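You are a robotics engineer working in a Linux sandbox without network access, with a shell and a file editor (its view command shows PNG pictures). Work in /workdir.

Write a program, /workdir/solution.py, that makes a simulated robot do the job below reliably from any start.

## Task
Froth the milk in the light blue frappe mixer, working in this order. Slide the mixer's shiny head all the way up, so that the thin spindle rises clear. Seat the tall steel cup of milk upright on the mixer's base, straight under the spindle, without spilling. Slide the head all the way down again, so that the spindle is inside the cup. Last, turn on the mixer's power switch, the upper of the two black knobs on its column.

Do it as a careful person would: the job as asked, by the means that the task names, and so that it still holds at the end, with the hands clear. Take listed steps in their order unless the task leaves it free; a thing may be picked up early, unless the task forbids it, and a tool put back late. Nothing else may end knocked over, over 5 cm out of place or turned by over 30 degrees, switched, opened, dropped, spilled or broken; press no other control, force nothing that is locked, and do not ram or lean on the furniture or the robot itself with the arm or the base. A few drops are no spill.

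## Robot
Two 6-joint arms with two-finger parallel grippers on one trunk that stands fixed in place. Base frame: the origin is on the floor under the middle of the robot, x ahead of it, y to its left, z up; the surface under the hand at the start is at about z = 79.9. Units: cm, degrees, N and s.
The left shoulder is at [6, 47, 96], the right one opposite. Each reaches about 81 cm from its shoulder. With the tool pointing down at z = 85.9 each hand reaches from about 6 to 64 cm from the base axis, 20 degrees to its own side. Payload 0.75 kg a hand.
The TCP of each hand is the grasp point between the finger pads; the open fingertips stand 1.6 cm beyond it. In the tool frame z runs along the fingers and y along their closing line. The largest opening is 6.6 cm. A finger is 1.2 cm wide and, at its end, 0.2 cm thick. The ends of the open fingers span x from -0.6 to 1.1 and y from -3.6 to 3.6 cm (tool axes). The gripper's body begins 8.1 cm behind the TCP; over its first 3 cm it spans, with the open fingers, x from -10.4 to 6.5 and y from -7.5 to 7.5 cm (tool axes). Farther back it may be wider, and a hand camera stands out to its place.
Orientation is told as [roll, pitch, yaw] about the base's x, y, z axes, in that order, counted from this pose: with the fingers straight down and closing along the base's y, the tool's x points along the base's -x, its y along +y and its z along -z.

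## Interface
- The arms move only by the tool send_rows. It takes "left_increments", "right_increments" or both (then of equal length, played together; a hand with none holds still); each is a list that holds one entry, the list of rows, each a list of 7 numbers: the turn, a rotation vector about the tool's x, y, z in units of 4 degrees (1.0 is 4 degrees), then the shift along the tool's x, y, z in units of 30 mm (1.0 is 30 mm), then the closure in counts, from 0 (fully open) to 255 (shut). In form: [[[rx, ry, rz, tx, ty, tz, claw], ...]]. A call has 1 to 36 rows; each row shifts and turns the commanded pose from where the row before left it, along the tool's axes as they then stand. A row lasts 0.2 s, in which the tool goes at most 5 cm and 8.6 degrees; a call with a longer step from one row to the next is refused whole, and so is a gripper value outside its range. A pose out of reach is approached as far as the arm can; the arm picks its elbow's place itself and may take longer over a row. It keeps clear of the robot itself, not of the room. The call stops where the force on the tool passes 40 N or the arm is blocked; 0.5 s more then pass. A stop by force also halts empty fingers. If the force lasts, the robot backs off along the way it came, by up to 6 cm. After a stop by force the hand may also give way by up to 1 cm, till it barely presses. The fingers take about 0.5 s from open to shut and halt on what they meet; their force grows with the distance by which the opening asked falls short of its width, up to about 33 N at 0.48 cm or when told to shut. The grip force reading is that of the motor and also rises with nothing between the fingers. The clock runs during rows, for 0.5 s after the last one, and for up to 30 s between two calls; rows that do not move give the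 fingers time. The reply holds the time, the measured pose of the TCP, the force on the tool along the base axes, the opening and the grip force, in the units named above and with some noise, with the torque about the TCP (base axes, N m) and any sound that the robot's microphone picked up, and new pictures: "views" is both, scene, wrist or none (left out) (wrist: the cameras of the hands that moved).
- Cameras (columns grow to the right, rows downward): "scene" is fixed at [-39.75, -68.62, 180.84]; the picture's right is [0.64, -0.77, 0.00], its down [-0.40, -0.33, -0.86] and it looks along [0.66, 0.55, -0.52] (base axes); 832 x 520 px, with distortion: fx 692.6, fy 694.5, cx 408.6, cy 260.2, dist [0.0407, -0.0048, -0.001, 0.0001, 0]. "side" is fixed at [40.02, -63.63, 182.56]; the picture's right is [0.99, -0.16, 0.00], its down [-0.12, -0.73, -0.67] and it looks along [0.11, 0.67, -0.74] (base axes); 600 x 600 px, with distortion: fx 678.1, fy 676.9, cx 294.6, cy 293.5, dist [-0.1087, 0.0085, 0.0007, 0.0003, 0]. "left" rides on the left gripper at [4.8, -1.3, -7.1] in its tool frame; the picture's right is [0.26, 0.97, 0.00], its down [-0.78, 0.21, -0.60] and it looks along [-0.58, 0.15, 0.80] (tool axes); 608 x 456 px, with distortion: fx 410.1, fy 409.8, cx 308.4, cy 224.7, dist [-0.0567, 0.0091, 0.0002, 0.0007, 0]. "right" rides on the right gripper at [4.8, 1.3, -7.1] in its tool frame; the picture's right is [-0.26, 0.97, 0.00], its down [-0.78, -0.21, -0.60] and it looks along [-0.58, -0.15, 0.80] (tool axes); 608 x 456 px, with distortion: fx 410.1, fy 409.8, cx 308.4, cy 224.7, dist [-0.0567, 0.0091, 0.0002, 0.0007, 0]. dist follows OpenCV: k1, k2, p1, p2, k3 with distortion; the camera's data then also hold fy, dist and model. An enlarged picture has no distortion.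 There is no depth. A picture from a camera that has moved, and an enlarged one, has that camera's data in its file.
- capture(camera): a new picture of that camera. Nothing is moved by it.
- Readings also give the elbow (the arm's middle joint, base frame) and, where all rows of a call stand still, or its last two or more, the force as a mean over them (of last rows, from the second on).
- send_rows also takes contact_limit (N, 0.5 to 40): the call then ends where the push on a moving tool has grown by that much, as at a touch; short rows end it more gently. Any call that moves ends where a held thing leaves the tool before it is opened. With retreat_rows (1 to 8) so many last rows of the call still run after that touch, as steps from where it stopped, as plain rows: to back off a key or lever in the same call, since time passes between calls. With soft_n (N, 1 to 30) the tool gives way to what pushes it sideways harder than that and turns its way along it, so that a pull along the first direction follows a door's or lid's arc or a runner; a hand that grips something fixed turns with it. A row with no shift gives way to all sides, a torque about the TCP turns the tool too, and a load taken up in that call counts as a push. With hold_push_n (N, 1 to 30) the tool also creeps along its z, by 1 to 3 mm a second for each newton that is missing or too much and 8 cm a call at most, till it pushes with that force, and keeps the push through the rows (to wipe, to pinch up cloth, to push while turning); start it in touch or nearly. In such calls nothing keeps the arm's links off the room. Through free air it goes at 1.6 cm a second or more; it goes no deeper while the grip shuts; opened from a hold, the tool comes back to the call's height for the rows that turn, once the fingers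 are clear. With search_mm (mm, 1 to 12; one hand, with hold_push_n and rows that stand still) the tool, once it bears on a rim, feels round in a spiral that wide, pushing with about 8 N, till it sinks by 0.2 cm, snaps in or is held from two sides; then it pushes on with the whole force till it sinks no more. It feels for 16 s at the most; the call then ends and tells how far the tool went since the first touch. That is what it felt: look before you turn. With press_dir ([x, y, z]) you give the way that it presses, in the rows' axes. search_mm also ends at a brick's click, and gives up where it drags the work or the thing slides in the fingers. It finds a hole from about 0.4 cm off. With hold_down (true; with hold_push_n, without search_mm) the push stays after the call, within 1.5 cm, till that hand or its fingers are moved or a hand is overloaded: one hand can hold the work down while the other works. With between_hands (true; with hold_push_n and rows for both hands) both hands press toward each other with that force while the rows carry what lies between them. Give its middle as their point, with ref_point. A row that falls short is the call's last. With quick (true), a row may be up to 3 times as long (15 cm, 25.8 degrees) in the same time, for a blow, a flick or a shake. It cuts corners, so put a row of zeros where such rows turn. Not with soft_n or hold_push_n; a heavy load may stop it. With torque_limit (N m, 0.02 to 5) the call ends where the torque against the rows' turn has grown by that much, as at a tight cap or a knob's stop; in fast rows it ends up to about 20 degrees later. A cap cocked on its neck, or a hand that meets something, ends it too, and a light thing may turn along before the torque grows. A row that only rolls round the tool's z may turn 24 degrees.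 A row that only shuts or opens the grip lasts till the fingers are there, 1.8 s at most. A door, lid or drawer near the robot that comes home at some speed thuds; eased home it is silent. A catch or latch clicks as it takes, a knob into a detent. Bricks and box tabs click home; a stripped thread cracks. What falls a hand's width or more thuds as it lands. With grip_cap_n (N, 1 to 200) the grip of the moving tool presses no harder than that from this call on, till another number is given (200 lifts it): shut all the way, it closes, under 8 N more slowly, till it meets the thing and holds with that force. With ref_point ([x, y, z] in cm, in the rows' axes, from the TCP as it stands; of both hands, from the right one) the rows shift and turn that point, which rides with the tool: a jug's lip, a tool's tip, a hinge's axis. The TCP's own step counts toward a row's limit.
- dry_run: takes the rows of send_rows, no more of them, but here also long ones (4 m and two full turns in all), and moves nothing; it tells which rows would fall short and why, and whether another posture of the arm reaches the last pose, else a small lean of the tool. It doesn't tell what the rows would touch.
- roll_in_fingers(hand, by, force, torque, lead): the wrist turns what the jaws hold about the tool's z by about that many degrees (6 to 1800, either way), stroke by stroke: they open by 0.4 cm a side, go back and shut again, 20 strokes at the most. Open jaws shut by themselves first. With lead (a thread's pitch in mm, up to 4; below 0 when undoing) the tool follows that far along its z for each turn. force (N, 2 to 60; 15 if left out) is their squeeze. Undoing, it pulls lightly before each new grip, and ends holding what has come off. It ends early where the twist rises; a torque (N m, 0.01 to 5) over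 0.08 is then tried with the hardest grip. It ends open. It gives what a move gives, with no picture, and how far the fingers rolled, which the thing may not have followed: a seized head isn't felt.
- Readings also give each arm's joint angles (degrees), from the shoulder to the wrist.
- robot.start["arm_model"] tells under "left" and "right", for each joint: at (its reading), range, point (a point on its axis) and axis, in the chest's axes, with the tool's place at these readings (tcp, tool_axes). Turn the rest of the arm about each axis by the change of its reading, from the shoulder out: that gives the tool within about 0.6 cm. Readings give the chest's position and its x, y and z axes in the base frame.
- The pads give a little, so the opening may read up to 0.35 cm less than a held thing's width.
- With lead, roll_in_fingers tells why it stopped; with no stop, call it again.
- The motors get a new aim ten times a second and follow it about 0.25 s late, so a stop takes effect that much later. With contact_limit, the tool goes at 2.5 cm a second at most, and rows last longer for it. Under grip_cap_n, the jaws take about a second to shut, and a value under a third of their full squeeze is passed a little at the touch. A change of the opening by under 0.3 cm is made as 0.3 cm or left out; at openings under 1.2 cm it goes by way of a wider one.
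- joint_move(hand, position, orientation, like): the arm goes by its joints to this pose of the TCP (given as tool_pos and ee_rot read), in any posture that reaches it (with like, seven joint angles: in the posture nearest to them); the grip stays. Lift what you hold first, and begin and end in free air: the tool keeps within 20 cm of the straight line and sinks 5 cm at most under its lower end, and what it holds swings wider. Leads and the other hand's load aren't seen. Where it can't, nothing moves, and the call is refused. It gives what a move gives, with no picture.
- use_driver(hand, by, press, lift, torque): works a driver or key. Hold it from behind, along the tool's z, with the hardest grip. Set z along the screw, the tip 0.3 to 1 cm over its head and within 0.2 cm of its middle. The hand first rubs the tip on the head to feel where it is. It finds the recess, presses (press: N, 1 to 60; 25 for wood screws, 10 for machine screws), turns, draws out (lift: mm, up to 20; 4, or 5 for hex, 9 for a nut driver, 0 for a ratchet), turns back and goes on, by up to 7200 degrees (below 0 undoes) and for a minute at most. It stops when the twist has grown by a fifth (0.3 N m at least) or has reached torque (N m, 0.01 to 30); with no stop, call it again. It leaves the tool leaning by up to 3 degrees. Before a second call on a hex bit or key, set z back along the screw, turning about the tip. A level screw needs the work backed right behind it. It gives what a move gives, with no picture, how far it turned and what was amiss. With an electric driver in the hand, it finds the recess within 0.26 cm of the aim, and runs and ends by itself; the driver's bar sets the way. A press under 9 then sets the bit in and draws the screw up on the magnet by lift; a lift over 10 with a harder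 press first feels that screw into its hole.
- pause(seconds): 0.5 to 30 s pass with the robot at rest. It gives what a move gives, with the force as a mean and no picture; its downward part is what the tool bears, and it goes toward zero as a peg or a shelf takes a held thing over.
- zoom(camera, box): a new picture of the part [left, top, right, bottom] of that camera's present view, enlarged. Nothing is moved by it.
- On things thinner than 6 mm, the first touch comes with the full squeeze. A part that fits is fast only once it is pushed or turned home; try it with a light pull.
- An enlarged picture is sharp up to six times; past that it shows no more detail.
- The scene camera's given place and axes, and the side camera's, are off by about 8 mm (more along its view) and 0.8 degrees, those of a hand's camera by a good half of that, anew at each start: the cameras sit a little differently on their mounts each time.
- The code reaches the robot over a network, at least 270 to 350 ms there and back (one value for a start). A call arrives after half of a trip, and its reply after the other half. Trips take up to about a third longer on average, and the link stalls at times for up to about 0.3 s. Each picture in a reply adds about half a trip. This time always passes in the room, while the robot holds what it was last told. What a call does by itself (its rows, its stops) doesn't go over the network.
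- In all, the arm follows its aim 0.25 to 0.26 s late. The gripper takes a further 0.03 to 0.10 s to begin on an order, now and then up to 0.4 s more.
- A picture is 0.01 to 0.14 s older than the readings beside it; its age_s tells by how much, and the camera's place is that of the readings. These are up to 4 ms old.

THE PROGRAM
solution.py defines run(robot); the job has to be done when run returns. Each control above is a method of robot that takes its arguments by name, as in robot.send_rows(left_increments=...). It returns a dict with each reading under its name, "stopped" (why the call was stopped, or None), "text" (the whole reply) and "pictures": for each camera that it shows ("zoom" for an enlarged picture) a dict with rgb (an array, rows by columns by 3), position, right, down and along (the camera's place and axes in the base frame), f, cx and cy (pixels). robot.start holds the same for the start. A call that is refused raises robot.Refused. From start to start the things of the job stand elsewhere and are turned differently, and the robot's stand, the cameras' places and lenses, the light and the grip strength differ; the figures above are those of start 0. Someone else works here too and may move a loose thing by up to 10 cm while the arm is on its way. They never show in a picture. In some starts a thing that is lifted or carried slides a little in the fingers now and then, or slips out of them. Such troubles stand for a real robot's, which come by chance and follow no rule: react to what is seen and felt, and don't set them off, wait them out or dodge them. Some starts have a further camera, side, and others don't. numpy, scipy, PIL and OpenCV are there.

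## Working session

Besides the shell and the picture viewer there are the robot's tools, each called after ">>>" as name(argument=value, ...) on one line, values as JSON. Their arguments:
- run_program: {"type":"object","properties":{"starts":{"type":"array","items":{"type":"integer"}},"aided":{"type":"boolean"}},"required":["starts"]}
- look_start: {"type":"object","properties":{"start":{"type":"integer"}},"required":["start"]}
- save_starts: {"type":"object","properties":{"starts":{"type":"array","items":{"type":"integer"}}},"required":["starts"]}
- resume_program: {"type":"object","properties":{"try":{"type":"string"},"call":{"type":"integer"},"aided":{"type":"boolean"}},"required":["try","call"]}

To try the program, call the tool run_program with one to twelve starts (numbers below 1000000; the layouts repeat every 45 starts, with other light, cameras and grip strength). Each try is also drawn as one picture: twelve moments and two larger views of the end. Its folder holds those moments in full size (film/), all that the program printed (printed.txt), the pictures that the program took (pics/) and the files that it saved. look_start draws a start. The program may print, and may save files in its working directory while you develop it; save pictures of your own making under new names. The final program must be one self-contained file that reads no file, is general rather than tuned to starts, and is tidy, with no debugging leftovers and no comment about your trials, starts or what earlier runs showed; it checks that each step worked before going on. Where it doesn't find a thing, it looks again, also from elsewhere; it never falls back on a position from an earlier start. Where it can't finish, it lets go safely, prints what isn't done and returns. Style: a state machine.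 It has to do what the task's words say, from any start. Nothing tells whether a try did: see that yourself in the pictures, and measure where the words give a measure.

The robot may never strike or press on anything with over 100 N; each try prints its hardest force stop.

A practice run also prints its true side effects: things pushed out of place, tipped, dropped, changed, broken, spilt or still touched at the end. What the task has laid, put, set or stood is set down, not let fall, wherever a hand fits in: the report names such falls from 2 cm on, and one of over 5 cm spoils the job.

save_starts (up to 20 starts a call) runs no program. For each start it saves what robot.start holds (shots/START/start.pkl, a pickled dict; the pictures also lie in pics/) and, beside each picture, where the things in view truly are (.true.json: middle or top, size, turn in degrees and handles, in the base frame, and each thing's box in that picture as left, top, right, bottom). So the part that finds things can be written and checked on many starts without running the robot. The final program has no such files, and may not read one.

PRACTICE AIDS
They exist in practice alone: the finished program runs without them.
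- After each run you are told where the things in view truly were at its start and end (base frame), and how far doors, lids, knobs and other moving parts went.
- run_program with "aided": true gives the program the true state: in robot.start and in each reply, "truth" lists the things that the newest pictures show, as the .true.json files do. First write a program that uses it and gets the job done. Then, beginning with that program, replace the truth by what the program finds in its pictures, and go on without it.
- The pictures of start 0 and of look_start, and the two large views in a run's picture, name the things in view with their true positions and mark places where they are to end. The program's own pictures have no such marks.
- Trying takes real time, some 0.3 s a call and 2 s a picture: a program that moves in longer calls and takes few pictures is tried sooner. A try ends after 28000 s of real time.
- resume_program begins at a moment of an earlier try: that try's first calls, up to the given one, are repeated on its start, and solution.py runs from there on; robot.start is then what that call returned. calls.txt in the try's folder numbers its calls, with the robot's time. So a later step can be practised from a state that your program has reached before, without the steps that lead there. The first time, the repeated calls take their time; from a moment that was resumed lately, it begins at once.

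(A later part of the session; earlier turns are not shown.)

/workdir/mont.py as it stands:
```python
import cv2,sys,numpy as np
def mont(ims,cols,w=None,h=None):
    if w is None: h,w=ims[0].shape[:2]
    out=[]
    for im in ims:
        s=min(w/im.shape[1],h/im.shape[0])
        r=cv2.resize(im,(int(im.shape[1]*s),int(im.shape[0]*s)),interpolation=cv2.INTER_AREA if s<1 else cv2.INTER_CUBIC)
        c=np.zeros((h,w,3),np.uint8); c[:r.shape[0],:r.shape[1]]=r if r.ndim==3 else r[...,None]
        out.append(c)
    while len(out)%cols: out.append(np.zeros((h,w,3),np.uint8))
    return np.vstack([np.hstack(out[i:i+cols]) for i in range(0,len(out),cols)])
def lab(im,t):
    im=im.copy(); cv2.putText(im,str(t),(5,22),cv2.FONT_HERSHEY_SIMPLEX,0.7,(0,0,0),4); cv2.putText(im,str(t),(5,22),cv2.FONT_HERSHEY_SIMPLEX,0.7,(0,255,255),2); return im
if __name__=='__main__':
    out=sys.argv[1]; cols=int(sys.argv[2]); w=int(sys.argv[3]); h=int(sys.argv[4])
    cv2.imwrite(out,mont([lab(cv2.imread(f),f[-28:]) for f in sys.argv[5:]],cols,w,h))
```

View /workdir/runs/055_start2060/film.png

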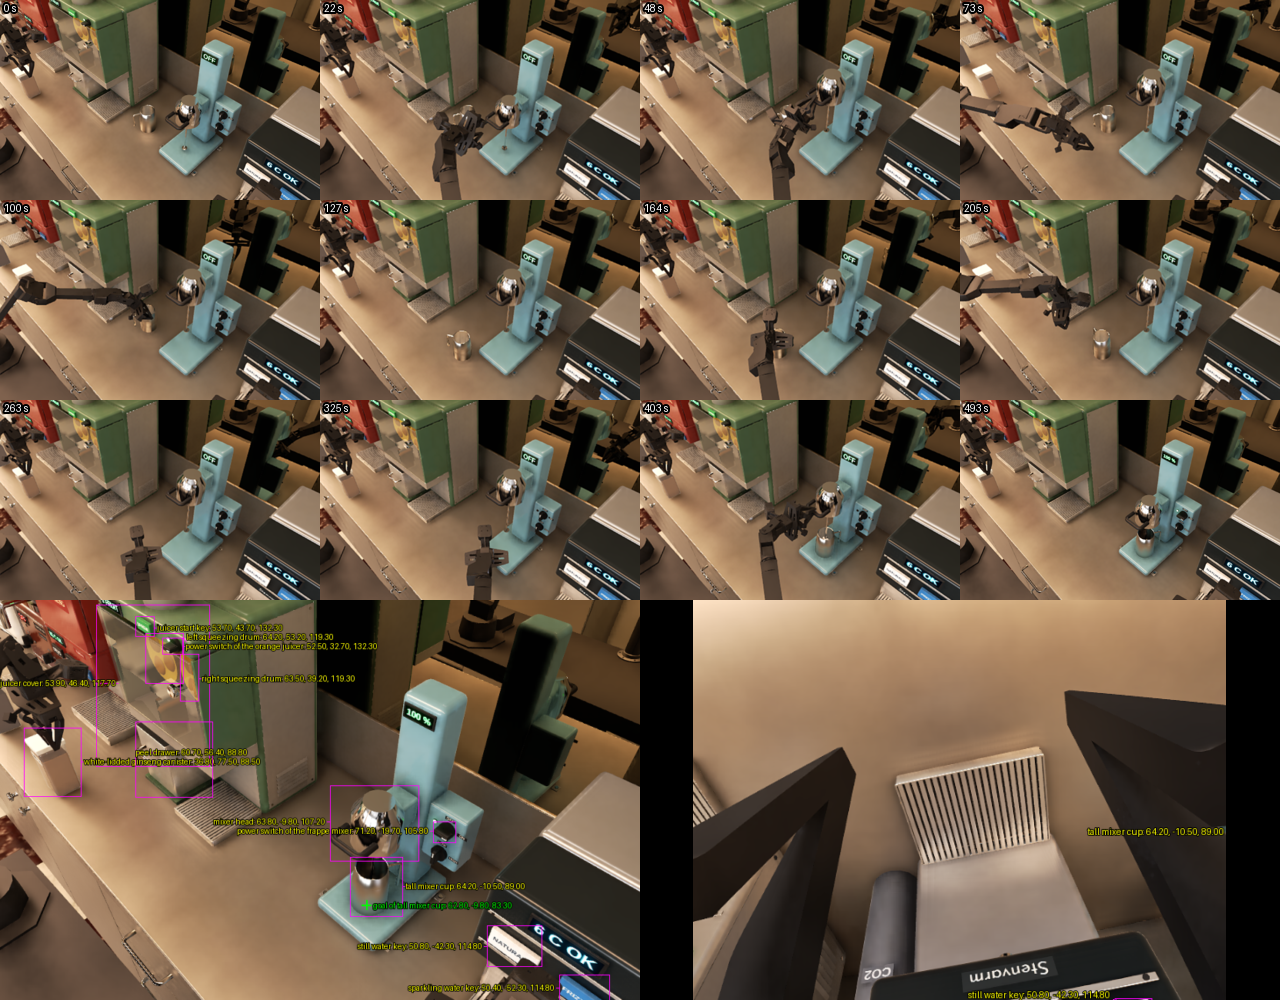

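View /workdir/v/ends.png

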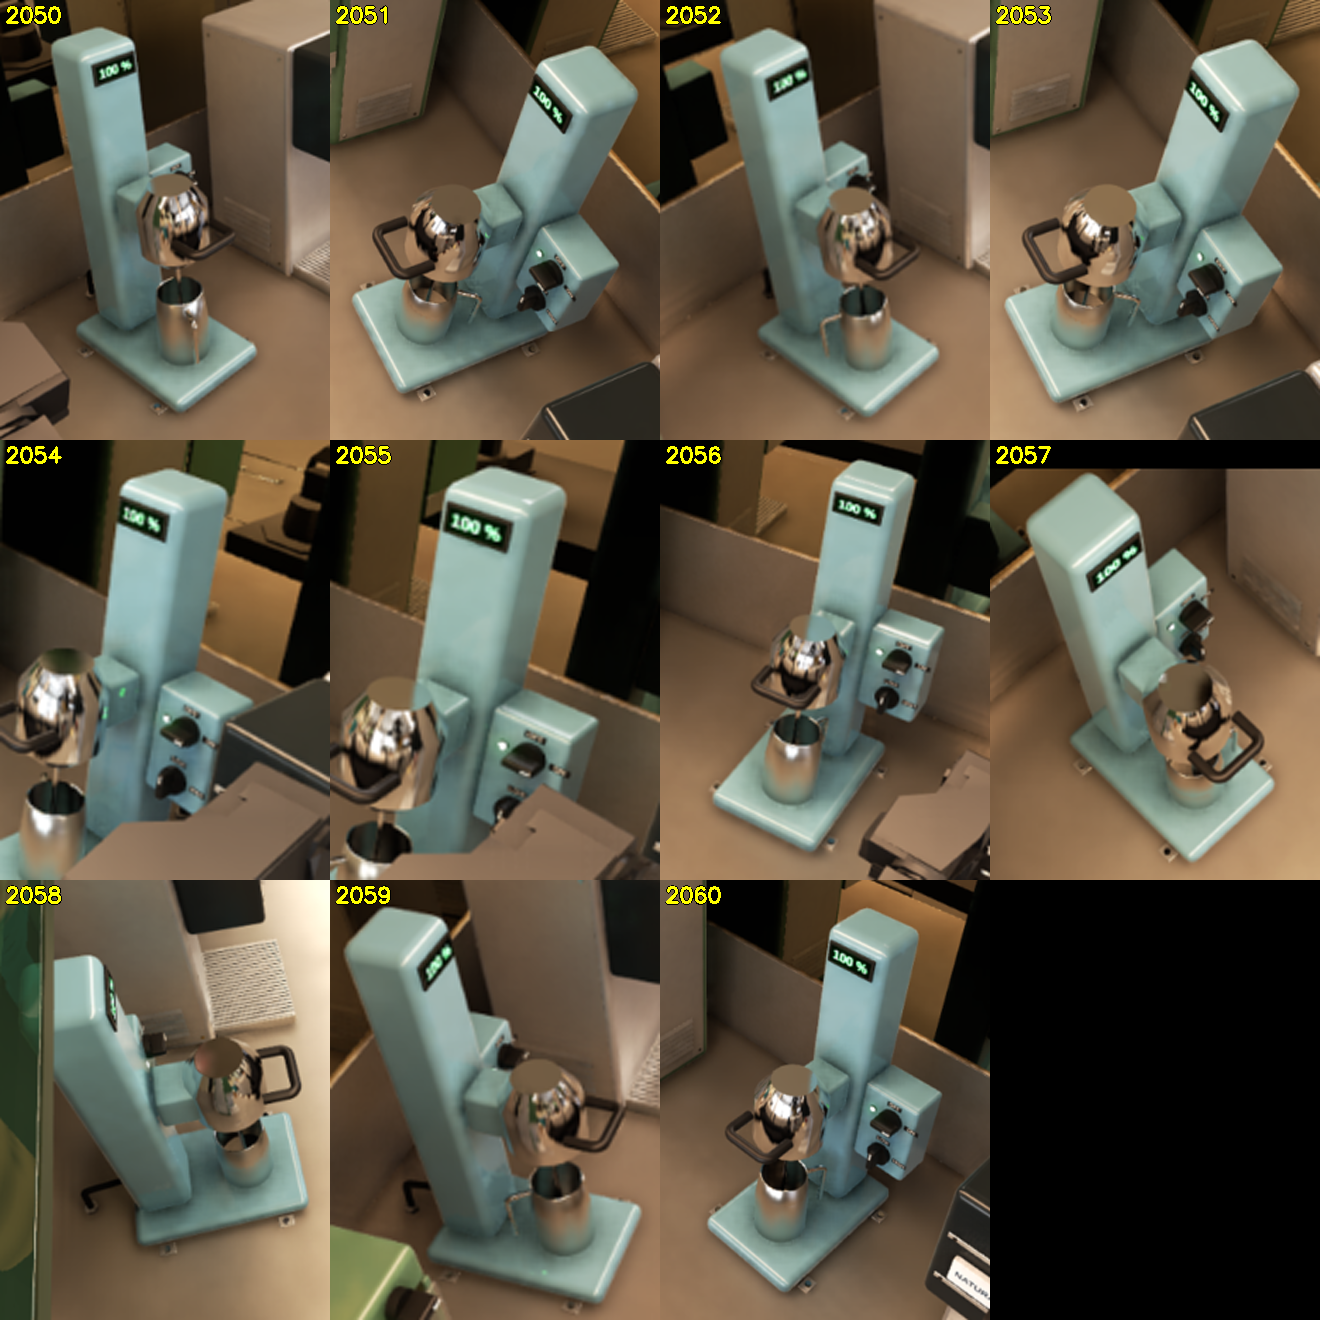

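```bash
cd /workdir && cd runs/055_start2060/pics && python3 - <<'E'
import sys; sys.path.insert(0,'/workdir')
from mont import *
import glob
ns='064 068 070 073 118 121 123 137 141 143 145 147 161 165 184 187 189 191 204 207 209 211 213 215'.split()
cv2.imwrite('/workdir/v/c.png',mont([lab(cv2.resize(cv2.imread(glob.glob(n+'_*.png')[0]),(256,192),interpolation=cv2.INTER_AREA),n) for n in ns],6,256,192))
E
```

```text
(no output)
```

View /workdir/v/c.png

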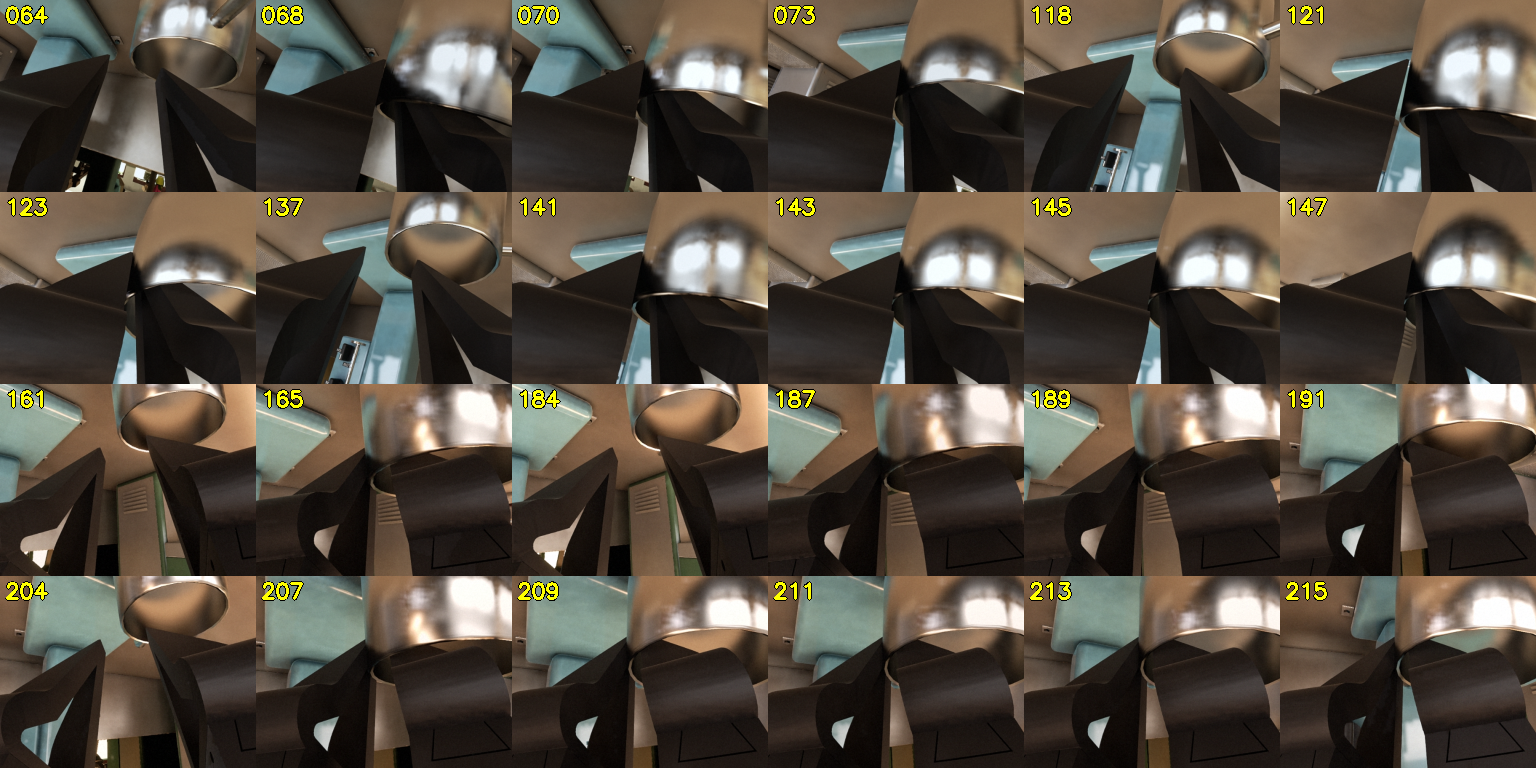

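>>> run_program(starts=[2061,2062,2063,2064,2065,2066,2067,2068,2069,2070])

```text
start 2061: the program ran to its end; ended at 199 s after 110 calls; force stops 0; side effects: none; picture: runs/056_start2061/film.png
truly, at the start (base frame, cm): mixer head middle [61.9, 4.8, 106.7], slid to 12.0 (shut 0.0, open 12.0); tall mixer cup middle [39.3, 27.5, 85.5], turned 125.0 degrees; mixer cup stand top [60.9, 4.7, 82.8], turned -88.0 degrees; power switch of the frappe mixer middle [70.1, -4.5, 105.3], turned to 0.0 degrees (shut 0.0, open 90.0); juicer cover middle [47.7, 60.1, 117.3], turned to 0.0 degrees (shut 0.0, open 95.0); sparkling water key middle [51.8, -38.6, 114.3], slid to -0.0 (shut 0.0, open 0.4); power switch of the orange juicer middle [47.4, 46.3, 131.8], turned to 90.0 degrees (shut 0.0, open 90.0); juicer start key middle [47.8, 57.3, 131.8], slid to -0.0 (shut 0.0, open 0.4); still water key middle [51.5, -28.6, 114.3], slid to -0.0 (shut 0.0, open 0.4); right squeezing drum middle [57.9, 53.7, 118.8], turned to -0.0 degrees (shut 0.0, open 360.0); left squeezing drum middle [57.5, 67.7, 118.8], turned to -0.0 degrees (shut 0.0, open 360.0); power switch of the cream whipper middle [54.1, -69.0, 99.8], turned to 90.0 degrees (shut 0.0, open 90.0); soda gas valve middle [67.0, -49.1, 113.8], turned to 0.0 degrees (shut 0.0, open 180.0); peel drawer middle [53.8, 70.5, 88.3], slid to 0.0 (shut 0.0, open 11.0); cream well lid middle [62.7, -75.3, 121.3], turned to -0.0 degrees (shut 0.0, open 88.0); cream key middle [55.2, -82.0, 108.3], slid to -0.0 (shut 0.0, open 0.4)
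truly, at the end (base frame, cm): mixer head middle [61.9, 4.8, 118.7], slid to 0.0 (shut 0.0, open 12.0); tall mixer cup middle [48.3, 9.5, 87.0], turned 121.0 degrees; mixer cup stand top [60.9, 4.7, 82.8], turned -88.0 degrees; power switch of the frappe mixer middle [70.1, -4.5, 105.3], turned to 0.0 degrees (shut 0.0, open 90.0); juicer cover middle [47.7, 60.1, 117.3], turned to 0.0 degrees (shut 0.0, open 95.0); sparkling water key middle [51.8, -38.6, 114.3], slid to -0.0 (shut 0.0, open 0.4); power switch of the orange juicer middle [47.4, 46.3, 131.8], turned to 90.0 degrees (shut 0.0, open 90.0); juicer start key middle [47.8, 57.3, 131.8], slid to -0.0 (shut 0.0, open 0.4); still water key middle [51.5, -28.6, 114.3], slid to -0.0 (shut 0.0, open 0.4); right squeezing drum middle [57.9, 53.7, 118.8], turned to -0.0 degrees (shut 0.0, open 360.0); left squeezing drum middle [57.5, 67.7, 118.8], turned to -0.0 degrees (shut 0.0, open 360.0); power switch of the cream whipper middle [54.1, -69.0, 99.8], turned to 90.0 degrees (shut 0.0, open 90.0); soda gas valve middle [67.0, -49.1, 113.8], turned to 0.0 degrees (shut 0.0, open 180.0); peel drawer middle [53.8, 70.5, 88.3], slid to 0.0 (shut 0.0, open 11.0); cream well lid middle [62.7, -75.3, 121.3], turned to -0.0 degrees (shut 0.0, open 88.0); cream key middle [55.2, -82.0, 108.3], slid to -0.0 (shut 0.0, open 0.4)
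truly, parts that move: mixer head slides from 0 (shut) to 120 (open) mm: 120 at the start, -0 to 120 on the way, 0 at the end; power switch of the frappe mixer turns from 0 (shut) to 90 (open) degrees: 0 at the start, 0 to 0 on the way, 0 at the end; juicer cover turns from 0 (shut) to 95 (open) degrees: 0 at the start, 0 to 0 on the way, 0 at the end; sparkling water key slides from 0 (shut) to 4 (open) mm: -0 at the start, -0 to -0 on the way, -0 at the end; power switch of the orange juicer turns from 0 (shut) to 90 (open) degrees: 90 at the start, 90 to 90 on the way, 90 at the end; juicer start key slides from 0 (shut) to 4 (open) mm: -0 at the start, -0 to -0 on the way, -0 at the end; still water key slides from 0 (shut) to 4 (open) mm: -0 at the start, -0 to -0 on the way, -0 at the end; right squeezing drum turns from 0 (shut) to 360 (open) degrees: -0 at the start, -0 to -0 on the way, -0 at the end
Could not find the cup: the cup is not to be seen. Not done: find the cup, put the cup on the base, seat the cup under the spindle, lower the head, turn on the power, let the milk froth.

start 2062: the program ran to its end; ended at 310 s after 137 calls; force stops 0; side effects: none; picture: runs/056_start2062/film.png
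truly, at the start (base frame, cm): mixer head middle [66.8, -11.0, 107.5], slid to 12.0 (shut 0.0, open 12.0); tall mixer cup middle [66.3, 13.6, 86.3], turned 46.0 degrees; mixer cup stand top [65.8, -10.9, 83.6], turned -94.0 degrees; power switch of the frappe mixer middle [74.0, -21.0, 106.1], turned to 0.0 degrees (shut 0.0, open 90.0); sparkling water key middle [52.6, -53.2, 115.1], slid to -0.0 (shut 0.0, open 0.4); still water key middle [53.2, -43.2, 115.1], slid to -0.0 (shut 0.0, open 0.4); juicer cover middle [57.8, 45.4, 118.0], turned to 0.0 degrees (shut 0.0, open 95.0); juicer start key middle [57.6, 42.7, 132.6], slid to -0.0 (shut 0.0, open 0.4); power switch of the orange juicer middle [56.2, 31.8, 132.6], turned to 90.0 degrees (shut 0.0, open 90.0); right squeezing drum middle [67.4, 38.1, 119.6], turned to -0.0 degrees (shut 0.0, open 360.0); left squeezing drum middle [68.2, 52.0, 119.6], turned to -0.0 degrees (shut 0.0, open 360.0); white-lidded ginseng canister middle [41.2, 76.8, 88.8], turned -94.0 degrees; peel drawer middle [64.8, 55.3, 89.0], slid to 0.0 (shut 0.0, open 11.0)
truly, at the end (base frame, cm): mixer head middle [66.8, -11.0, 107.5], slid to 12.0 (shut 0.0, open 12.0); tall mixer cup middle [64.4, -10.3, 89.3], turned -25.0 degrees; power switch of the frappe mixer middle [74.0, -21.0, 106.1], turned to 89.9 degrees (shut 0.0, open 90.0); sparkling water key middle [52.6, -53.2, 115.1], slid to -0.0 (shut 0.0, open 0.4); still water key middle [53.2, -43.2, 115.1], slid to -0.0 (shut 0.0, open 0.4); juicer cover middle [57.8, 45.4, 118.0], turned to 0.0 degrees (shut 0.0, open 95.0); juicer start key middle [57.6, 42.7, 132.6], slid to -0.0 (shut 0.0, open 0.4); power switch of the orange juicer middle [56.2, 31.8, 132.6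], turned to 90.0 degrees (shut 0.0, open 90.0); right squeezing drum middle [67.4, 38.1, 119.6], turned to -0.0 degrees (shut 0.0, open 360.0); left squeezing drum middle [68.2, 52.0, 119.6], turned to -0.0 degrees (shut 0.0, open 360.0); white-lidded ginseng canister middle [41.2, 76.8, 88.8], turned -94.0 degrees; peel drawer middle [64.8, 55.3, 89.0], slid to 0.0 (shut 0.0, open 11.0)
truly, parts that move: mixer head slides from 0 (shut) to 120 (open) mm: 120 at the start, -0 to 120 on the way, 120 at the end; power switch of the frappe mixer turns from 0 (shut) to 90 (open) degrees: 0 at the start, 0 to 90 on the way, 89.9 at the end; sparkling water key slides from 0 (shut) to 4 (open) mm: -0 at the start, -0 to -0 on the way, -0 at the end; still water key slides from 0 (shut) to 4 (open) mm: -0 at the start, -0 to -0 on the way, -0 at the end; juicer cover turns from 0 (shut) to 95 (open) degrees: 0 at the start, 0 to 0 on the way, 0 at the end; juicer start key slides from 0 (shut) to 4 (open) mm: -0 at the start, -0 to -0 on the way, -0 at the end; power switch of the orange juicer turns from 0 (shut) to 90 (open) degrees: 90 at the start, 90 to 90 on the way, 90 at the end; right squeezing drum turns from 0 (shut) to 360 (open) degrees: -0 at the start, -0 to -0 on the way, -0 at the end
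Done: the cup is seated, the head is down and the power is on.

start 2063: the program ran to its end; ended at 422 s after 173 calls; force stops 6, the hardest at 63 N; side effects: none; picture: runs/056_start2063/film.png
truly, at the start (base frame, cm): mixer head middle [68.2, -8.9, 107.7], slid to 12.0 (shut 0.0, open 12.0); tall mixer cup middle [53.1, 20.2, 86.6], turned 8.0 degrees; mixer cup stand top [67.2, -9.0, 83.8], turned -85.0 degrees; power switch of the frappe mixer middle [76.8, -17.8, 106.4], turned to 0.0 degrees (shut 0.0, open 90.0); juicer cover middle [51.1, 45.6, 118.3], turned to 0.0 degrees (shut 0.0, open 95.0); juicer start key middle [51.3, 42.8, 132.8], slid to -0.0 (shut 0.0, open 0.4); still water key middle [59.5, -42.8, 115.4], slid to -0.0 (shut 0.0, open 0.4); sparkling water key middle [60.3, -52.7, 115.4], slid to -0.0 (shut 0.0, open 0.4); power switch of the orange juicer middle [51.5, 31.8, 132.8], turned to 90.0 degrees (shut 0.0, open 90.0); left squeezing drum middle [60.4, 53.6, 119.8], turned to -0.0 degrees (shut 0.0, open 360.0); right squeezing drum middle [61.6, 39.7, 119.8], turned to -0.0 degrees (shut 0.0, open 360.0); white-lidded ginseng canister middle [30.1, 74.2, 89.0], turned -85.0 degrees; peel drawer middle [56.6, 56.3, 89.3], slid to 0.0 (shut 0.0, open 11.0)
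truly, at the end (base frame, cm): mixer head middle [68.2, -8.9, 107.7], slid to 12.0 (shut 0.0, open 12.0); tall mixer cup middle [68.0, -7.5, 89.6], turned -109.0 degrees; mixer cup stand top [67.2, -9.0, 83.8], turned -85.0 degrees; power switch of the frappe mixer middle [76.8, -17.8, 106.4], turned to 90.0 degrees (shut 0.0, open 90.0); juicer cover middle [51.1, 45.6, 118.3], turned to 0.0 degrees (shut 0.0, open 95.0); juicer start key middle [51.3, 42.8, 132.8], slid to -0.0 (shut 0.0, open 0.4); still water key middle [59.5, -42.8, 115.4], slid to -0.0 (shut 0.0, open 0.4); sparkling water key middle [60.3, -52.7, 115.4], slid to -0.0 (shut 0.0, open 0.4); power switch of the orange juicer middle [51.5, 31.8, 132.8], turned to 90.0 degrees (shut 0.0, open 90.0); left squeezing drum middle [60.4, 53.6, 119.8], turned to -0.0 degrees (shut 0.0, open 360.0); right squeezing drum middle [61.6, 39.7, 119.8], turned to -0.0 degrees (shut 0.0, open 360.0); white-lidded ginseng canister middle [30.1, 74.2, 89.0], turned -85.0 degrees; peel drawer middle [56.6, 56.3, 89.3], slid to 0.0 (shut 0.0, open 11.0)
truly, parts that move: mixer head slides from 0 (shut) to 120 (open) mm: 120 at the start, -0 to 120 on the way, 120 at the end; power switch of the frappe mixer turns from 0 (shut) to 90 (open) degrees: 0 at the start, 0 to 90 on the way, 90 at the end; juicer cover turns from 0 (shut) to 95 (open) degrees: 0 at the start, 0 to 0 on the way, 0 at the end; juicer start key slides from 0 (shut) to 4 (open) mm: -0 at the start, -0 to -0 on the way, -0 at the end; still water key slides from 0 (shut) to 4 (open) mm: -0 at the start, -0 to -0 on the way, -0 at the end; sparkling water key slides from 0 (shut) to 4 (open) mm: -0 at the start, -0 to -0 on the way, -0 at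 the end; power switch of the orange juicer turns from 0 (shut) to 90 (open) degrees: 90 at the start, 90 to 90 on the way, 90 at the end; left squeezing drum turns from 0 (shut) to 360 (open) degrees: -0 at the start, -0 to -0 on the way, -0 at the end
Done: the cup is seated, the head is down and the power is on.

start 2064: the program ran to its end; ended at 366 s after 167 calls; force stops 0; side effects: none; picture: runs/056_start2064/film.png
truly, at the start (base frame, cm): mixer head middle [66.1, -12.5, 107.3], slid to 12.0 (shut 0.0, open 12.0); tall mixer cup middle [50.0, 2.8, 86.2], turned -168.0 degrees; mixer cup stand top [65.1, -12.5, 83.4], turned -95.0 degrees; power switch of the frappe mixer middle [73.1, -22.7, 105.9], turned to 0.0 degrees (shut 0.0, open 90.0); still water key middle [51.7, -44.4, 114.9], slid to -0.0 (shut 0.0, open 0.4); sparkling water key middle [50.8, -54.4, 114.9], slid to -0.0 (shut 0.0, open 0.4); juicer cover middle [58.5, 44.1, 117.9], turned to 0.0 degrees (shut 0.0, open 95.0); juicer start key middle [58.3, 41.3, 132.4], slid to -0.0 (shut 0.0, open 0.4); power switch of the orange juicer middle [56.6, 30.5, 132.4], turned to 90.0 degrees (shut 0.0, open 90.0); left squeezing drum middle [69.1, 50.4, 119.4], turned to -0.0 degrees (shut 0.0, open 360.0); right squeezing drum middle [67.9, 36.5, 119.4], turned to -0.0 degrees (shut 0.0, open 360.0); soda gas valve middle [64.7, -66.6, 114.4], turned to 0.0 degrees (shut 0.0, open 180.0); white-lidded ginseng canister middle [42.7, 75.8, 88.6], turned -95.0 degrees
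truly, at the end (base frame, cm): mixer head middle [66.1, -12.5, 107.3], slid to 12.0 (shut 0.0, open 12.0); tall mixer cup middle [66.7, -12.0, 89.2], turned -159.0 degrees; power switch of the frappe mixer middle [73.1, -22.7, 105.9], turned to 89.5 degrees (shut 0.0, open 90.0); still water key middle [51.7, -44.4, 114.9], slid to -0.0 (shut 0.0, open 0.4); sparkling water key middle [50.8, -54.4, 114.9], slid to -0.0 (shut 0.0, open 0.4); juicer cover middle [58.5, 44.1, 117.9], turned to 0.0 degrees (shut 0.0, open 95.0); juicer start key middle [58.3, 41.3, 132.4], slid to -0.0 (shut 0.0, open 0.4); power switch of the orange juicer middle [56.6, 30.5, 132.4], turned to 90.0 degrees (shut 0.0, open 90.0); left squeezing drum middle [69.1, 50.4, 119.4], turned to -0.0 degrees (shut 0.0, open 360.0); right squeezing drum middle [67.9, 36.5, 119.4], turned to -0.0 degrees (shut 0.0, open 360.0); soda gas valve middle [64.7, -66.6, 114.4], turned to 0.0 degrees (shut 0.0, open 180.0); white-lidded ginseng canister middle [42.7, 75.8, 88.6], turned -95.0 degrees
truly, parts that move: mixer head slides from 0 (shut) to 120 (open) mm: 120 at the start, -0 to 120 on the way, 120 at the end; power switch of the frappe mixer turns from 0 (shut) to 90 (open) degrees: 0 at the start, 0 to 90 on the way, 89.5 at the end; still water key slides from 0 (shut) to 4 (open) mm: -0 at the start, -0 to -0 on the way, -0 at the end; sparkling water key slides from 0 (shut) to 4 (open) mm: -0 at the start, -0 to -0 on the way, -0 at the end; juicer cover turns from 0 (shut) to 95 (open) degrees: 0 at the start, 0 to 0 on the way, 0 at the end; juicer start key slides from 0 (shut) to 4 (open) mm: -0 at the start, -0 to -0 on the way, -0 at the end; power switch of the orange juicer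 turns from 0 (shut) to 90 (open) degrees: 90 at the start, 90 to 90 on the way, 90 at the end; left squeezing drum turns from 0 (shut) to 360 (open) degrees: -0 at the start, -0 to -0 on the way, -0 at the end
Done: the cup is seated, the head is down and the power is on.

start 2065: the program ran to its end; ended at 293 s after 125 calls; force stops 0; side effects: none; picture: runs/056_start2065/film.png
truly, at the start (base frame, cm): mixer head middle [60.3, -1.4, 106.4], slid to 12.0 (shut 0.0, open 12.0); tall mixer cup middle [46.0, 22.1, 85.3], turned -179.0 degrees; mixer cup stand top [59.3, -1.4, 82.5], turned -89.0 degrees; power switch of the frappe mixer middle [68.4, -10.8, 105.0], turned to 0.0 degrees (shut 0.0, open 90.0); juicer cover middle [46.7, 54.0, 117.0], turned to 0.0 degrees (shut 0.0, open 95.0); sparkling water key middle [49.7, -44.7, 114.0], slid to -0.0 (shut 0.0, open 0.4); still water key middle [49.5, -34.7, 114.0], slid to -0.0 (shut 0.0, open 0.4); juicer start key middle [46.7, 51.3, 131.5], slid to -0.0 (shut 0.0, open 0.4); power switch of the orange juicer middle [46.2, 40.3, 131.5], turned to 90.0 degrees (shut 0.0, open 90.0); left squeezing drum middle [56.5, 61.5, 118.5], turned to -0.0 degrees (shut 0.0, open 360.0); power switch of the cream whipper middle [51.7, -75.1, 99.5], turned to 90.0 degrees (shut 0.0, open 90.0); peel drawer middle [52.8, 64.4, 88.0], slid to 0.0 (shut 0.0, open 11.0)
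truly, at the end (base frame, cm): mixer head middle [60.3, -1.4, 106.4], slid to 12.0 (shut 0.0, open 12.0); tall mixer cup middle [61.1, -1.2, 88.3], turned -165.0 degrees; mixer cup stand top [59.3, -1.4, 82.5], turned -89.0 degrees; power switch of the frappe mixer middle [68.4, -10.8, 105.0], turned to 89.7 degrees (shut 0.0, open 90.0); juicer cover middle [46.7, 54.0, 117.0], turned to 0.0 degrees (shut 0.0, open 95.0); sparkling water key middle [49.7, -44.7, 114.0], slid to -0.0 (shut 0.0, open 0.4); still water key middle [49.5, -34.7, 114.0], slid to -0.0 (shut 0.0, open 0.4); juicer start key middle [46.7, 51.3, 131.5], slid to -0.0 (shut 0.0, open 0.4); power switch of the orange juicer middle [46.2, 40.3, 131.5], turned to 90.0 degrees (shut 0.0, open 90.0); left squeezing drum middle [56.5, 61.5, 118.5], turned to -0.0 degrees (shut 0.0, open 360.0); power switch of the cream whipper middle [51.7, -75.1, 99.5], turned to 90.0 degrees (shut 0.0, open 90.0); peel drawer middle [52.8, 64.4, 88.0], slid to 0.0 (shut 0.0, open 11.0)
truly, parts that move: mixer head slides from 0 (shut) to 120 (open) mm: 120 at the start, -0 to 120 on the way, 120 at the end; power switch of the frappe mixer turns from 0 (shut) to 90 (open) degrees: 0 at the start, 0 to 90 on the way, 89.7 at the end; juicer cover turns from 0 (shut) to 95 (open) degrees: 0 at the start, 0 to 0 on the way, 0 at the end; sparkling water key slides from 0 (shut) to 4 (open) mm: -0 at the start, -0 to -0 on the way, -0 at the end; still water key slides from 0 (shut) to 4 (open) mm: -0 at the start, -0 to -0 on the way, -0 at the end; juicer start key slides from 0 (shut) to 4 (open) mm: -0 at the start, -0 to -0 on the way, -0 at the end; power switch of the orange juicer turns from 0 (shut) to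 90 (open) degrees: 90 at the start, 90 to 90 on the way, 90 at the end; left squeezing drum turns from 0 (shut) to 360 (open) degrees: -0 at the start, -0 to -0 on the way, -0 at the end
Done: the cup is seated, the head is down and the power is on.

start 2066: the program ran to its end; ended at 387 s after 160 calls; force stops 3, the hardest at 40 N; side effects: none; picture: runs/056_start2066/film.png
truly, at the start (base frame, cm): mixer head middle [73.2, -14.6, 106.3], slid to 12.0 (shut 0.0, open 12.0); tall mixer cup middle [64.7, 4.6, 85.2], turned 177.0 degrees; mixer cup stand top [72.2, -14.7, 82.4], turned -84.0 degrees; power switch of the frappe mixer middle [82.0, -23.2, 104.9], turned to 0.0 degrees (shut 0.0, open 90.0); juicer cover middle [55.2, 39.7, 116.9], turned to 0.0 degrees (shut 0.0, open 95.0); juicer start key middle [55.5, 36.9, 131.4], slid to -0.0 (shut 0.0, open 0.4); left squeezing drum middle [64.4, 47.9, 118.4], turned to -0.0 degrees (shut 0.0, open 360.0); white-lidded ginseng canister middle [33.8, 67.9, 87.6], turned -84.0 degrees; still water key middle [65.1, -48.5, 113.9], slid to -0.0 (shut 0.0, open 0.4); power switch of the orange juicer middle [55.9, 25.9, 131.4], turned to 90.0 degrees (shut 0.0, open 90.0); right squeezing drum middle [65.8, 34.0, 118.4], turned to -0.0 degrees (shut 0.0, open 360.0); peel drawer middle [60.5, 50.5, 87.9], slid to 0.0 (shut 0.0, open 11.0); mixer rinse key middle [52.0, 81.3, 102.6], slid to -0.0 (shut 0.0, open 0.4)
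truly, at the end (base frame, cm): mixer head middle [73.2, -14.6, 106.3], slid to 12.0 (shut 0.0, open 12.0); tall mixer cup middle [73.1, -15.7, 88.2], turned 133.0 degrees; mixer cup stand top [72.2, -14.7, 82.4], turned -84.0 degrees; power switch of the frappe mixer middle [82.0, -23.2, 104.9], turned to 90.0 degrees (shut 0.0, open 90.0); juicer cover middle [55.2, 39.7, 116.9], turned to 0.0 degrees (shut 0.0, open 95.0); juicer start key middle [55.5, 36.9, 131.4], slid to -0.0 (shut 0.0, open 0.4); left squeezing drum middle [64.4, 47.9, 118.4], turned to -0.0 degrees (shut 0.0, open 360.0); white-lidded ginseng canister middle [33.8, 67.9, 87.6], turned -84.0 degrees; still water key middle [65.1, -48.5, 113.9], slid to -0.0 (shut 0.0, open 0.4); power switch of the orange juicer middle [55.9, 25.9, 131.4], turned to 90.0 degrees (shut 0.0, open 90.0); right squeezing drum middle [65.8, 34.0, 118.4], turned to -0.0 degrees (shut 0.0, open 360.0); peel drawer middle [60.5, 50.5, 87.9], slid to 0.0 (shut 0.0, open 11.0); mixer rinse key middle [52.0, 81.3, 102.6], slid to -0.0 (shut 0.0, open 0.4)
truly, parts that move: mixer head slides from 0 (shut) to 120 (open) mm: 120 at the start, -0 to 120 on the way, 120 at the end; power switch of the frappe mixer turns from 0 (shut) to 90 (open) degrees: 0 at the start, 0 to 90 on the way, 90 at the end; juicer cover turns from 0 (shut) to 95 (open) degrees: 0 at the start, 0 to 0 on the way, 0 at the end; juicer start key slides from 0 (shut) to 4 (open) mm: -0 at the start, -0 to -0 on the way, -0 at the end; left squeezing drum turns from 0 (shut) to 360 (open) degrees: -0 at the start, -0 to -0 on the way, -0 at the end; still water key slides from 0 (shut) to 4 (open) mm: -0 at the start, -0 to -0 on the way, -0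 at the end; power switch of the orange juicer turns from 0 (shut) to 90 (open) degrees: 90 at the start, 90 to 90 on the way, 90 at the end; right squeezing drum turns from 0 (shut) to 360 (open) degrees: -0 at the start, -0 to -0 on the way, -0 at the end
Done: the cup is seated, the head is down and the power is on.

start 2067: the program ran to its end; ended at 357 s after 155 calls; force stops 0; side effects: none; picture: runs/056_start2067/film.png
truly, at the start (base frame, cm): mixer head middle [66.0, -4.3, 107.5], slid to 12.0 (shut 0.0, open 12.0); tall mixer cup middle [59.5, 11.9, 86.4], turned 115.0 degrees; mixer cup stand top [65.0, -4.3, 83.6], turned -86.0 degrees; power switch of the frappe mixer middle [74.5, -13.2, 106.1], turned to 0.0 degrees (shut 0.0, open 90.0); juicer cover middle [49.6, 50.4, 118.1], turned to 0.0 degrees (shut 0.0, open 95.0); juicer start key middle [49.7, 47.7, 132.6], slid to -0.0 (shut 0.0, open 0.4); sparkling water key middle [57.6, -48.0, 115.1], slid to -0.0 (shut 0.0, open 0.4); power switch of the orange juicer middle [49.8, 36.7, 132.6], turned to 90.0 degrees (shut 0.0, open 90.0); still water key middle [56.9, -38.0, 115.1], slid to -0.0 (shut 0.0, open 0.4); right squeezing drum middle [60.0, 44.4, 119.6], turned to -0.0 degrees (shut 0.0, open 360.0); left squeezing drum middle [59.0, 58.4, 119.6], turned to -0.0 degrees (shut 0.0, open 360.0); peel drawer middle [55.2, 61.1, 89.1], slid to 0.0 (shut 0.0, open 11.0); white-lidded ginseng canister middle [28.9, 79.3, 88.8], turned -86.0 degrees
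truly, at the end (base frame, cm): mixer head middle [66.0, -4.3, 107.5], slid to 12.0 (shut 0.0, open 12.0); tall mixer cup middle [66.2, -5.6, 89.4], turned 134.0 degrees; mixer cup stand top [65.0, -4.3, 83.6], turned -86.0 degrees; power switch of the frappe mixer middle [74.5, -13.2, 106.1], turned to 90.0 degrees (shut 0.0, open 90.0); juicer cover middle [49.6, 50.4, 118.1], turned to 0.0 degrees (shut 0.0, open 95.0); juicer start key middle [49.7, 47.7, 132.6], slid to -0.0 (shut 0.0, open 0.4); sparkling water key middle [57.6, -48.0, 115.1], slid to -0.0 (shut 0.0, open 0.4); power switch of the orange juicer middle [49.8, 36.7, 132.6], turned to 90.0 degrees (shut 0.0, open 90.0); still water key middle [56.9, -38.0, 115.1], slid to -0.0 (shut 0.0, open 0.4); right squeezing drum middle [60.0, 44.4, 119.6], turned to -0.0 degrees (shut 0.0, open 360.0); left squeezing drum middle [59.0, 58.4, 119.6], turned to -0.0 degrees (shut 0.0, open 360.0); peel drawer middle [55.2, 61.1, 89.1], slid to 0.0 (shut 0.0, open 11.0); white-lidded ginseng canister middle [28.9, 79.3, 88.8], turned -86.0 degrees
truly, parts that move: mixer head slides from 0 (shut) to 120 (open) mm: 120 at the start, -0 to 120 on the way, 120 at the end; power switch of the frappe mixer turns from 0 (shut) to 90 (open) degrees: 0 at the start, 0 to 90 on the way, 90 at the end; juicer cover turns from 0 (shut) to 95 (open) degrees: 0 at the start, 0 to 0 on the way, 0 at the end; juicer start key slides from 0 (shut) to 4 (open) mm: -0 at the start, -0 to -0 on the way, -0 at the end; sparkling water key slides from 0 (shut) to 4 (open) mm: -0 at the start, -0 to -0 on the way, -0 at the end; power switch of the orange juicer turns from 0 (shut) to 90 (open) degrees: 90 at the start, 90 to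 90 on the way, 90 at the end; still water key slides from 0 (shut) to 4 (open) mm: -0 at the start, -0 to -0 on the way, -0 at the end; right squeezing drum turns from 0 (shut) to 360 (open) degrees: -0 at the start, -0 to -0 on the way, -0 at the end
Done: the cup is seated, the head is down and the power is on.

start 2068: the program ran to its end; ended at 293 s after 134 calls; force stops 0; side effects: none; picture: runs/056_start2068/film.png
truly, at the start (base frame, cm): mixer head middle [67.1, -14.9, 107.7], slid to 12.0 (shut 0.0, open 12.0); tall mixer cup middle [40.3, 17.8, 86.5], turned -69.0 degrees; mixer cup stand top [66.1, -14.8, 83.8], turned -97.0 degrees; power switch of the frappe mixer middle [73.8, -25.2, 106.3], turned to 0.0 degrees (shut 0.0, open 90.0); still water key middle [51.9, -46.3, 115.3], slid to -0.0 (shut 0.0, open 0.4); sparkling water key middle [50.7, -56.3, 115.3], slid to -0.0 (shut 0.0, open 0.4); juicer cover middle [61.2, 41.9, 118.2], turned to 0.0 degrees (shut 0.0, open 95.0); juicer start key middle [60.9, 39.2, 132.8], slid to -0.0 (shut 0.0, open 0.4); power switch of the orange juicer middle [58.9, 28.4, 132.8], turned to 90.0 degrees (shut 0.0, open 90.0); white-lidded ginseng canister middle [46.3, 74.1, 89.0], turned -97.0 degrees
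truly, at the end (base frame, cm): mixer head middle [67.1, -14.9, 107.7], slid to 12.0 (shut 0.0, open 12.0); tall mixer cup middle [67.6, -13.9, 89.5], turned -150.0 degrees; mixer cup stand top [66.1, -14.8, 83.8], turned -97.0 degrees; power switch of the frappe mixer middle [73.8, -25.2, 106.3], turned to 90.0 degrees (shut 0.0, open 90.0); still water key middle [51.9, -46.3, 115.3], slid to -0.0 (shut 0.0, open 0.4); sparkling water key middle [50.7, -56.3, 115.3], slid to -0.0 (shut 0.0, open 0.4); juicer cover middle [61.2, 41.9, 118.2], turned to 0.0 degrees (shut 0.0, open 95.0); juicer start key middle [60.9, 39.2, 132.8], slid to -0.0 (shut 0.0, open 0.4); power switch of the orange juicer middle [58.9, 28.4, 132.8], turned to 90.0 degrees (shut 0.0, open 90.0); white-lidded ginseng canister middle [46.3, 74.1, 89.0], turned -97.0 degrees
truly, parts that move: mixer head slides from 0 (shut) to 120 (open) mm: 120 at the start, -0 to 120 on the way, 120 at the end; power switch of the frappe mixer turns from 0 (shut) to 90 (open) degrees: 0 at the start, 0 to 90 on the way, 90 at the end; still water key slides from 0 (shut) to 4 (open) mm: -0 at the start, -0 to -0 on the way, -0 at the end; sparkling water key slides from 0 (shut) to 4 (open) mm: -0 at the start, -0 to -0 on the way, -0 at the end; juicer cover turns from 0 (shut) to 95 (open) degrees: 0 at the start, 0 to 0 on the way, 0 at the end; juicer start key slides from 0 (shut) to 4 (open) mm: -0 at the start, -0 to -0 on the way, -0 at the end; power switch of the orange juicer turns from 0 (shut) to 90 (open) degrees: 90 at the start, 90 to 90 on the way, 90 at the end; mixer spindle turns from 0 (shut) to 360 (open) degrees: 0 at the start, 0 to 21679 on the way, 21679 at the end
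Done: the cup is seated, the head is down and the power is on.

start 2069: the program ran to its end; ended at 307 s after 139 calls; force stops 1, the hardest at 40 N; side effects: none; picture: runs/056_start2069/film.png
truly, at the start (base frame, cm): mixer head middle [70.3, -11.8, 107.0], slid to 12.0 (shut 0.0, open 12.0); tall mixer cup middle [46.5, -2.7, 85.9], turned -11.0 degrees; mixer cup stand top [69.3, -11.7, 83.1], turned -96.0 degrees; power switch of the frappe mixer middle [77.1, -22.1, 105.6], turned to 0.0 degrees (shut 0.0, open 90.0); sparkling water key middle [54.3, -53.4, 114.6], slid to -0.0 (shut 0.0, open 0.4); still water key middle [55.4, -43.4, 114.6], slid to -0.0 (shut 0.0, open 0.4); juicer cover middle [63.8, 44.9, 117.6], turned to 0.0 degrees (shut 0.0, open 95.0); juicer start key middle [63.5, 42.2, 132.1], slid to -0.0 (shut 0.0, open 0.4); power switch of the orange juicer middle [61.6, 31.3, 132.1], turned to 90.0 degrees (shut 0.0, open 90.0); right squeezing drum middle [73.1, 37.1, 119.1], turned to -0.0 degrees (shut 0.0, open 360.0); white-lidded ginseng canister middle [48.7, 77.0, 88.3], turned -96.0 degrees; left squeezing drum middle [74.5, 51.1, 119.1], turned to -0.0 degrees (shut 0.0, open 360.0)
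truly, at the end (base frame, cm): mixer head middle [70.3, -11.8, 107.0], slid to 12.0 (shut 0.0, open 12.0); tall mixer cup middle [68.9, -10.1, 88.9], turned -57.0 degrees; mixer cup stand top [69.3, -11.7, 83.1], turned -96.0 degrees; power switch of the frappe mixer middle [77.1, -22.1, 105.6], turned to 90.0 degrees (shut 0.0, open 90.0); sparkling water key middle [54.3, -53.4, 114.6], slid to -0.0 (shut 0.0, open 0.4); still water key middle [55.4, -43.4, 114.6], slid to -0.0 (shut 0.0, open 0.4); juicer cover middle [63.8, 44.9, 117.6], turned to 0.0 degrees (shut 0.0, open 95.0); juicer start key middle [63.5, 42.2, 132.1], slid to -0.0 (shut 0.0, open 0.4); power switch of the orange juicer middle [61.6, 31.3, 132.1], turned to 90.0 degrees (shut 0.0, open 90.0); right squeezing drum middle [73.1, 37.1, 119.1], turned to -0.0 degrees (shut 0.0, open 360.0); white-lidded ginseng canister middle [48.7, 77.0, 88.3], turned -96.0 degrees; left squeezing drum middle [74.5, 51.1, 119.1], turned to -0.0 degrees (shut 0.0, open 360.0)
truly, parts that move: mixer head slides from 0 (shut) to 120 (open) mm: 120 at the start, -0 to 120 on the way, 120 at the end; power switch of the frappe mixer turns from 0 (shut) to 90 (open) degrees: 0 at the start, 0 to 90 on the way, 90 at the end; sparkling water key slides from 0 (shut) to 4 (open) mm: -0 at the start, -0 to -0 on the way, -0 at the end; still water key slides from 0 (shut) to 4 (open) mm: -0 at the start, -0 to -0 on the way, -0 at the end; juicer cover turns from 0 (shut) to 95 (open) degrees: 0 at the start, 0 to 0 on the way, 0 at the end; juicer start key slides from 0 (shut) to 4 (open) mm: -0 at the start, -0 to -0 on the way, -0 at the end; power switch of the orange juicer turns from 0 (shut) to 90 (open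) degrees: 90 at the start, 90 to 90 on the way, 90 at the end; right squeezing drum turns from 0 (shut) to 360 (open) degrees: -0 at the start, -0 to -0 on the way, -0 at the end
Done: the cup is seated, the head is down and the power is on.

start 2070: the program ran to its end; ended at 262 s after 109 calls; force stops 0; side effects: none; picture: runs/056_start2070/film.png
truly, at the start (base frame, cm): mixer head middle [67.2, -11.9, 106.7], slid to 12.0 (shut 0.0, open 12.0); tall mixer cup middle [44.2, 0.5, 85.6], turned 113.0 degrees; mixer cup stand top [66.3, -12.0, 82.8], turned -85.0 degrees; power switch of the frappe mixer middle [75.9, -20.7, 105.3], turned to 0.0 degrees (shut 0.0, open 90.0); juicer cover middle [50.1, 42.6, 117.3], turned to 0.0 degrees (shut 0.0, open 95.0); juicer start key middle [50.3, 39.9, 131.8], slid to -0.0 (shut 0.0, open 0.4); still water key middle [58.6, -45.7, 114.3], slid to -0.0 (shut 0.0, open 0.4); left squeezing drum middle [59.5, 50.7, 118.8], turned to -0.0 degrees (shut 0.0, open 360.0); sparkling water key middle [59.4, -55.7, 114.3], slid to -0.0 (shut 0.0, open 0.4); power switch of the orange juicer middle [50.5, 28.8, 131.8], turned to 90.0 degrees (shut 0.0, open 90.0); right squeezing drum middle [60.6, 36.7, 118.8], turned to -0.0 degrees (shut 0.0, open 360.0); white-lidded ginseng canister middle [29.1, 71.2, 88.0], turned -85.0 degrees; peel drawer middle [55.6, 53.4, 88.3], slid to 0.0 (shut 0.0, open 11.0); mixer rinse key middle [47.6, 84.3, 103.0], slid to -0.0 (shut 0.0, open 0.4)
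truly, at the end (base frame, cm): mixer head middle [67.2, -11.9, 106.7], slid to 12.0 (shut 0.0, open 12.0); tall mixer cup middle [67.5, -13.3, 88.6], turned 137.0 degrees; mixer cup stand top [66.3, -12.0, 82.8], turned -85.0 degrees; power switch of the frappe mixer middle [75.9, -20.7, 105.3], turned to 90.0 degrees (shut 0.0, open 90.0); juicer cover middle [50.1, 42.6, 117.3], turned to 0.0 degrees (shut 0.0, open 95.0); juicer start key middle [50.3, 39.9, 131.8], slid to -0.0 (shut 0.0, open 0.4); still water key middle [58.6, -45.7, 114.3], slid to -0.0 (shut 0.0, open 0.4); left squeezing drum middle [59.5, 50.7, 118.8], turned to -0.0 degrees (shut 0.0, open 360.0); sparkling water key middle [59.4, -55.7, 114.3], slid to -0.0 (shut 0.0, open 0.4); power switch of the orange juicer middle [50.5, 28.8, 131.8], turned to 90.0 degrees (shut 0.0, open 90.0); right squeezing drum middle [60.6, 36.7, 118.8], turned to -0.0 degrees (shut 0.0, open 360.0); white-lidded ginseng canister middle [29.1, 71.2, 88.0], turned -85.0 degrees; peel drawer middle [55.6, 53.4, 88.3], slid to 0.0 (shut 0.0, open 11.0); mixer rinse key middle [47.6, 84.3, 103.0], slid to -0.0 (shut 0.0, open 0.4)
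truly, parts that move: mixer head slides from 0 (shut) to 120 (open) mm: 120 at the start, -0 to 120 on the way, 120 at the end; power switch of the frappe mixer turns from 0 (shut) to 90 (open) degrees: 0 at the start, 0 to 90 on the way, 90 at the end; juicer cover turns from 0 (shut) to 95 (open) degrees: 0 at the start, 0 to 0 on the way, 0 at the end; juicer start key slides from 0 (shut) to 4 (open) mm: -0 at the start, -0 to -0 on the way, -0 at the end; still water key slides from 0 (shut) to 4 (open) mm: -0 at the start, -0 to -0 on the way, -0 at the end; left squeezing drum turns from 0 (shut) to 360 (open) degrees: -0 at the start, -0 to -0 on the way, -0 at the end; sparkling water key slides from 0 (shut) to 4 (open) mm: -0 at the start, -0 to -0 on the way, -0 at the end; power switch of the orange juicer turns from 0 (shut) to 90 (open) degrees: 90 at the start, 90 to 90 on the way, 90 at the end
Done: the cup is seated, the head is down and the power is on.
```

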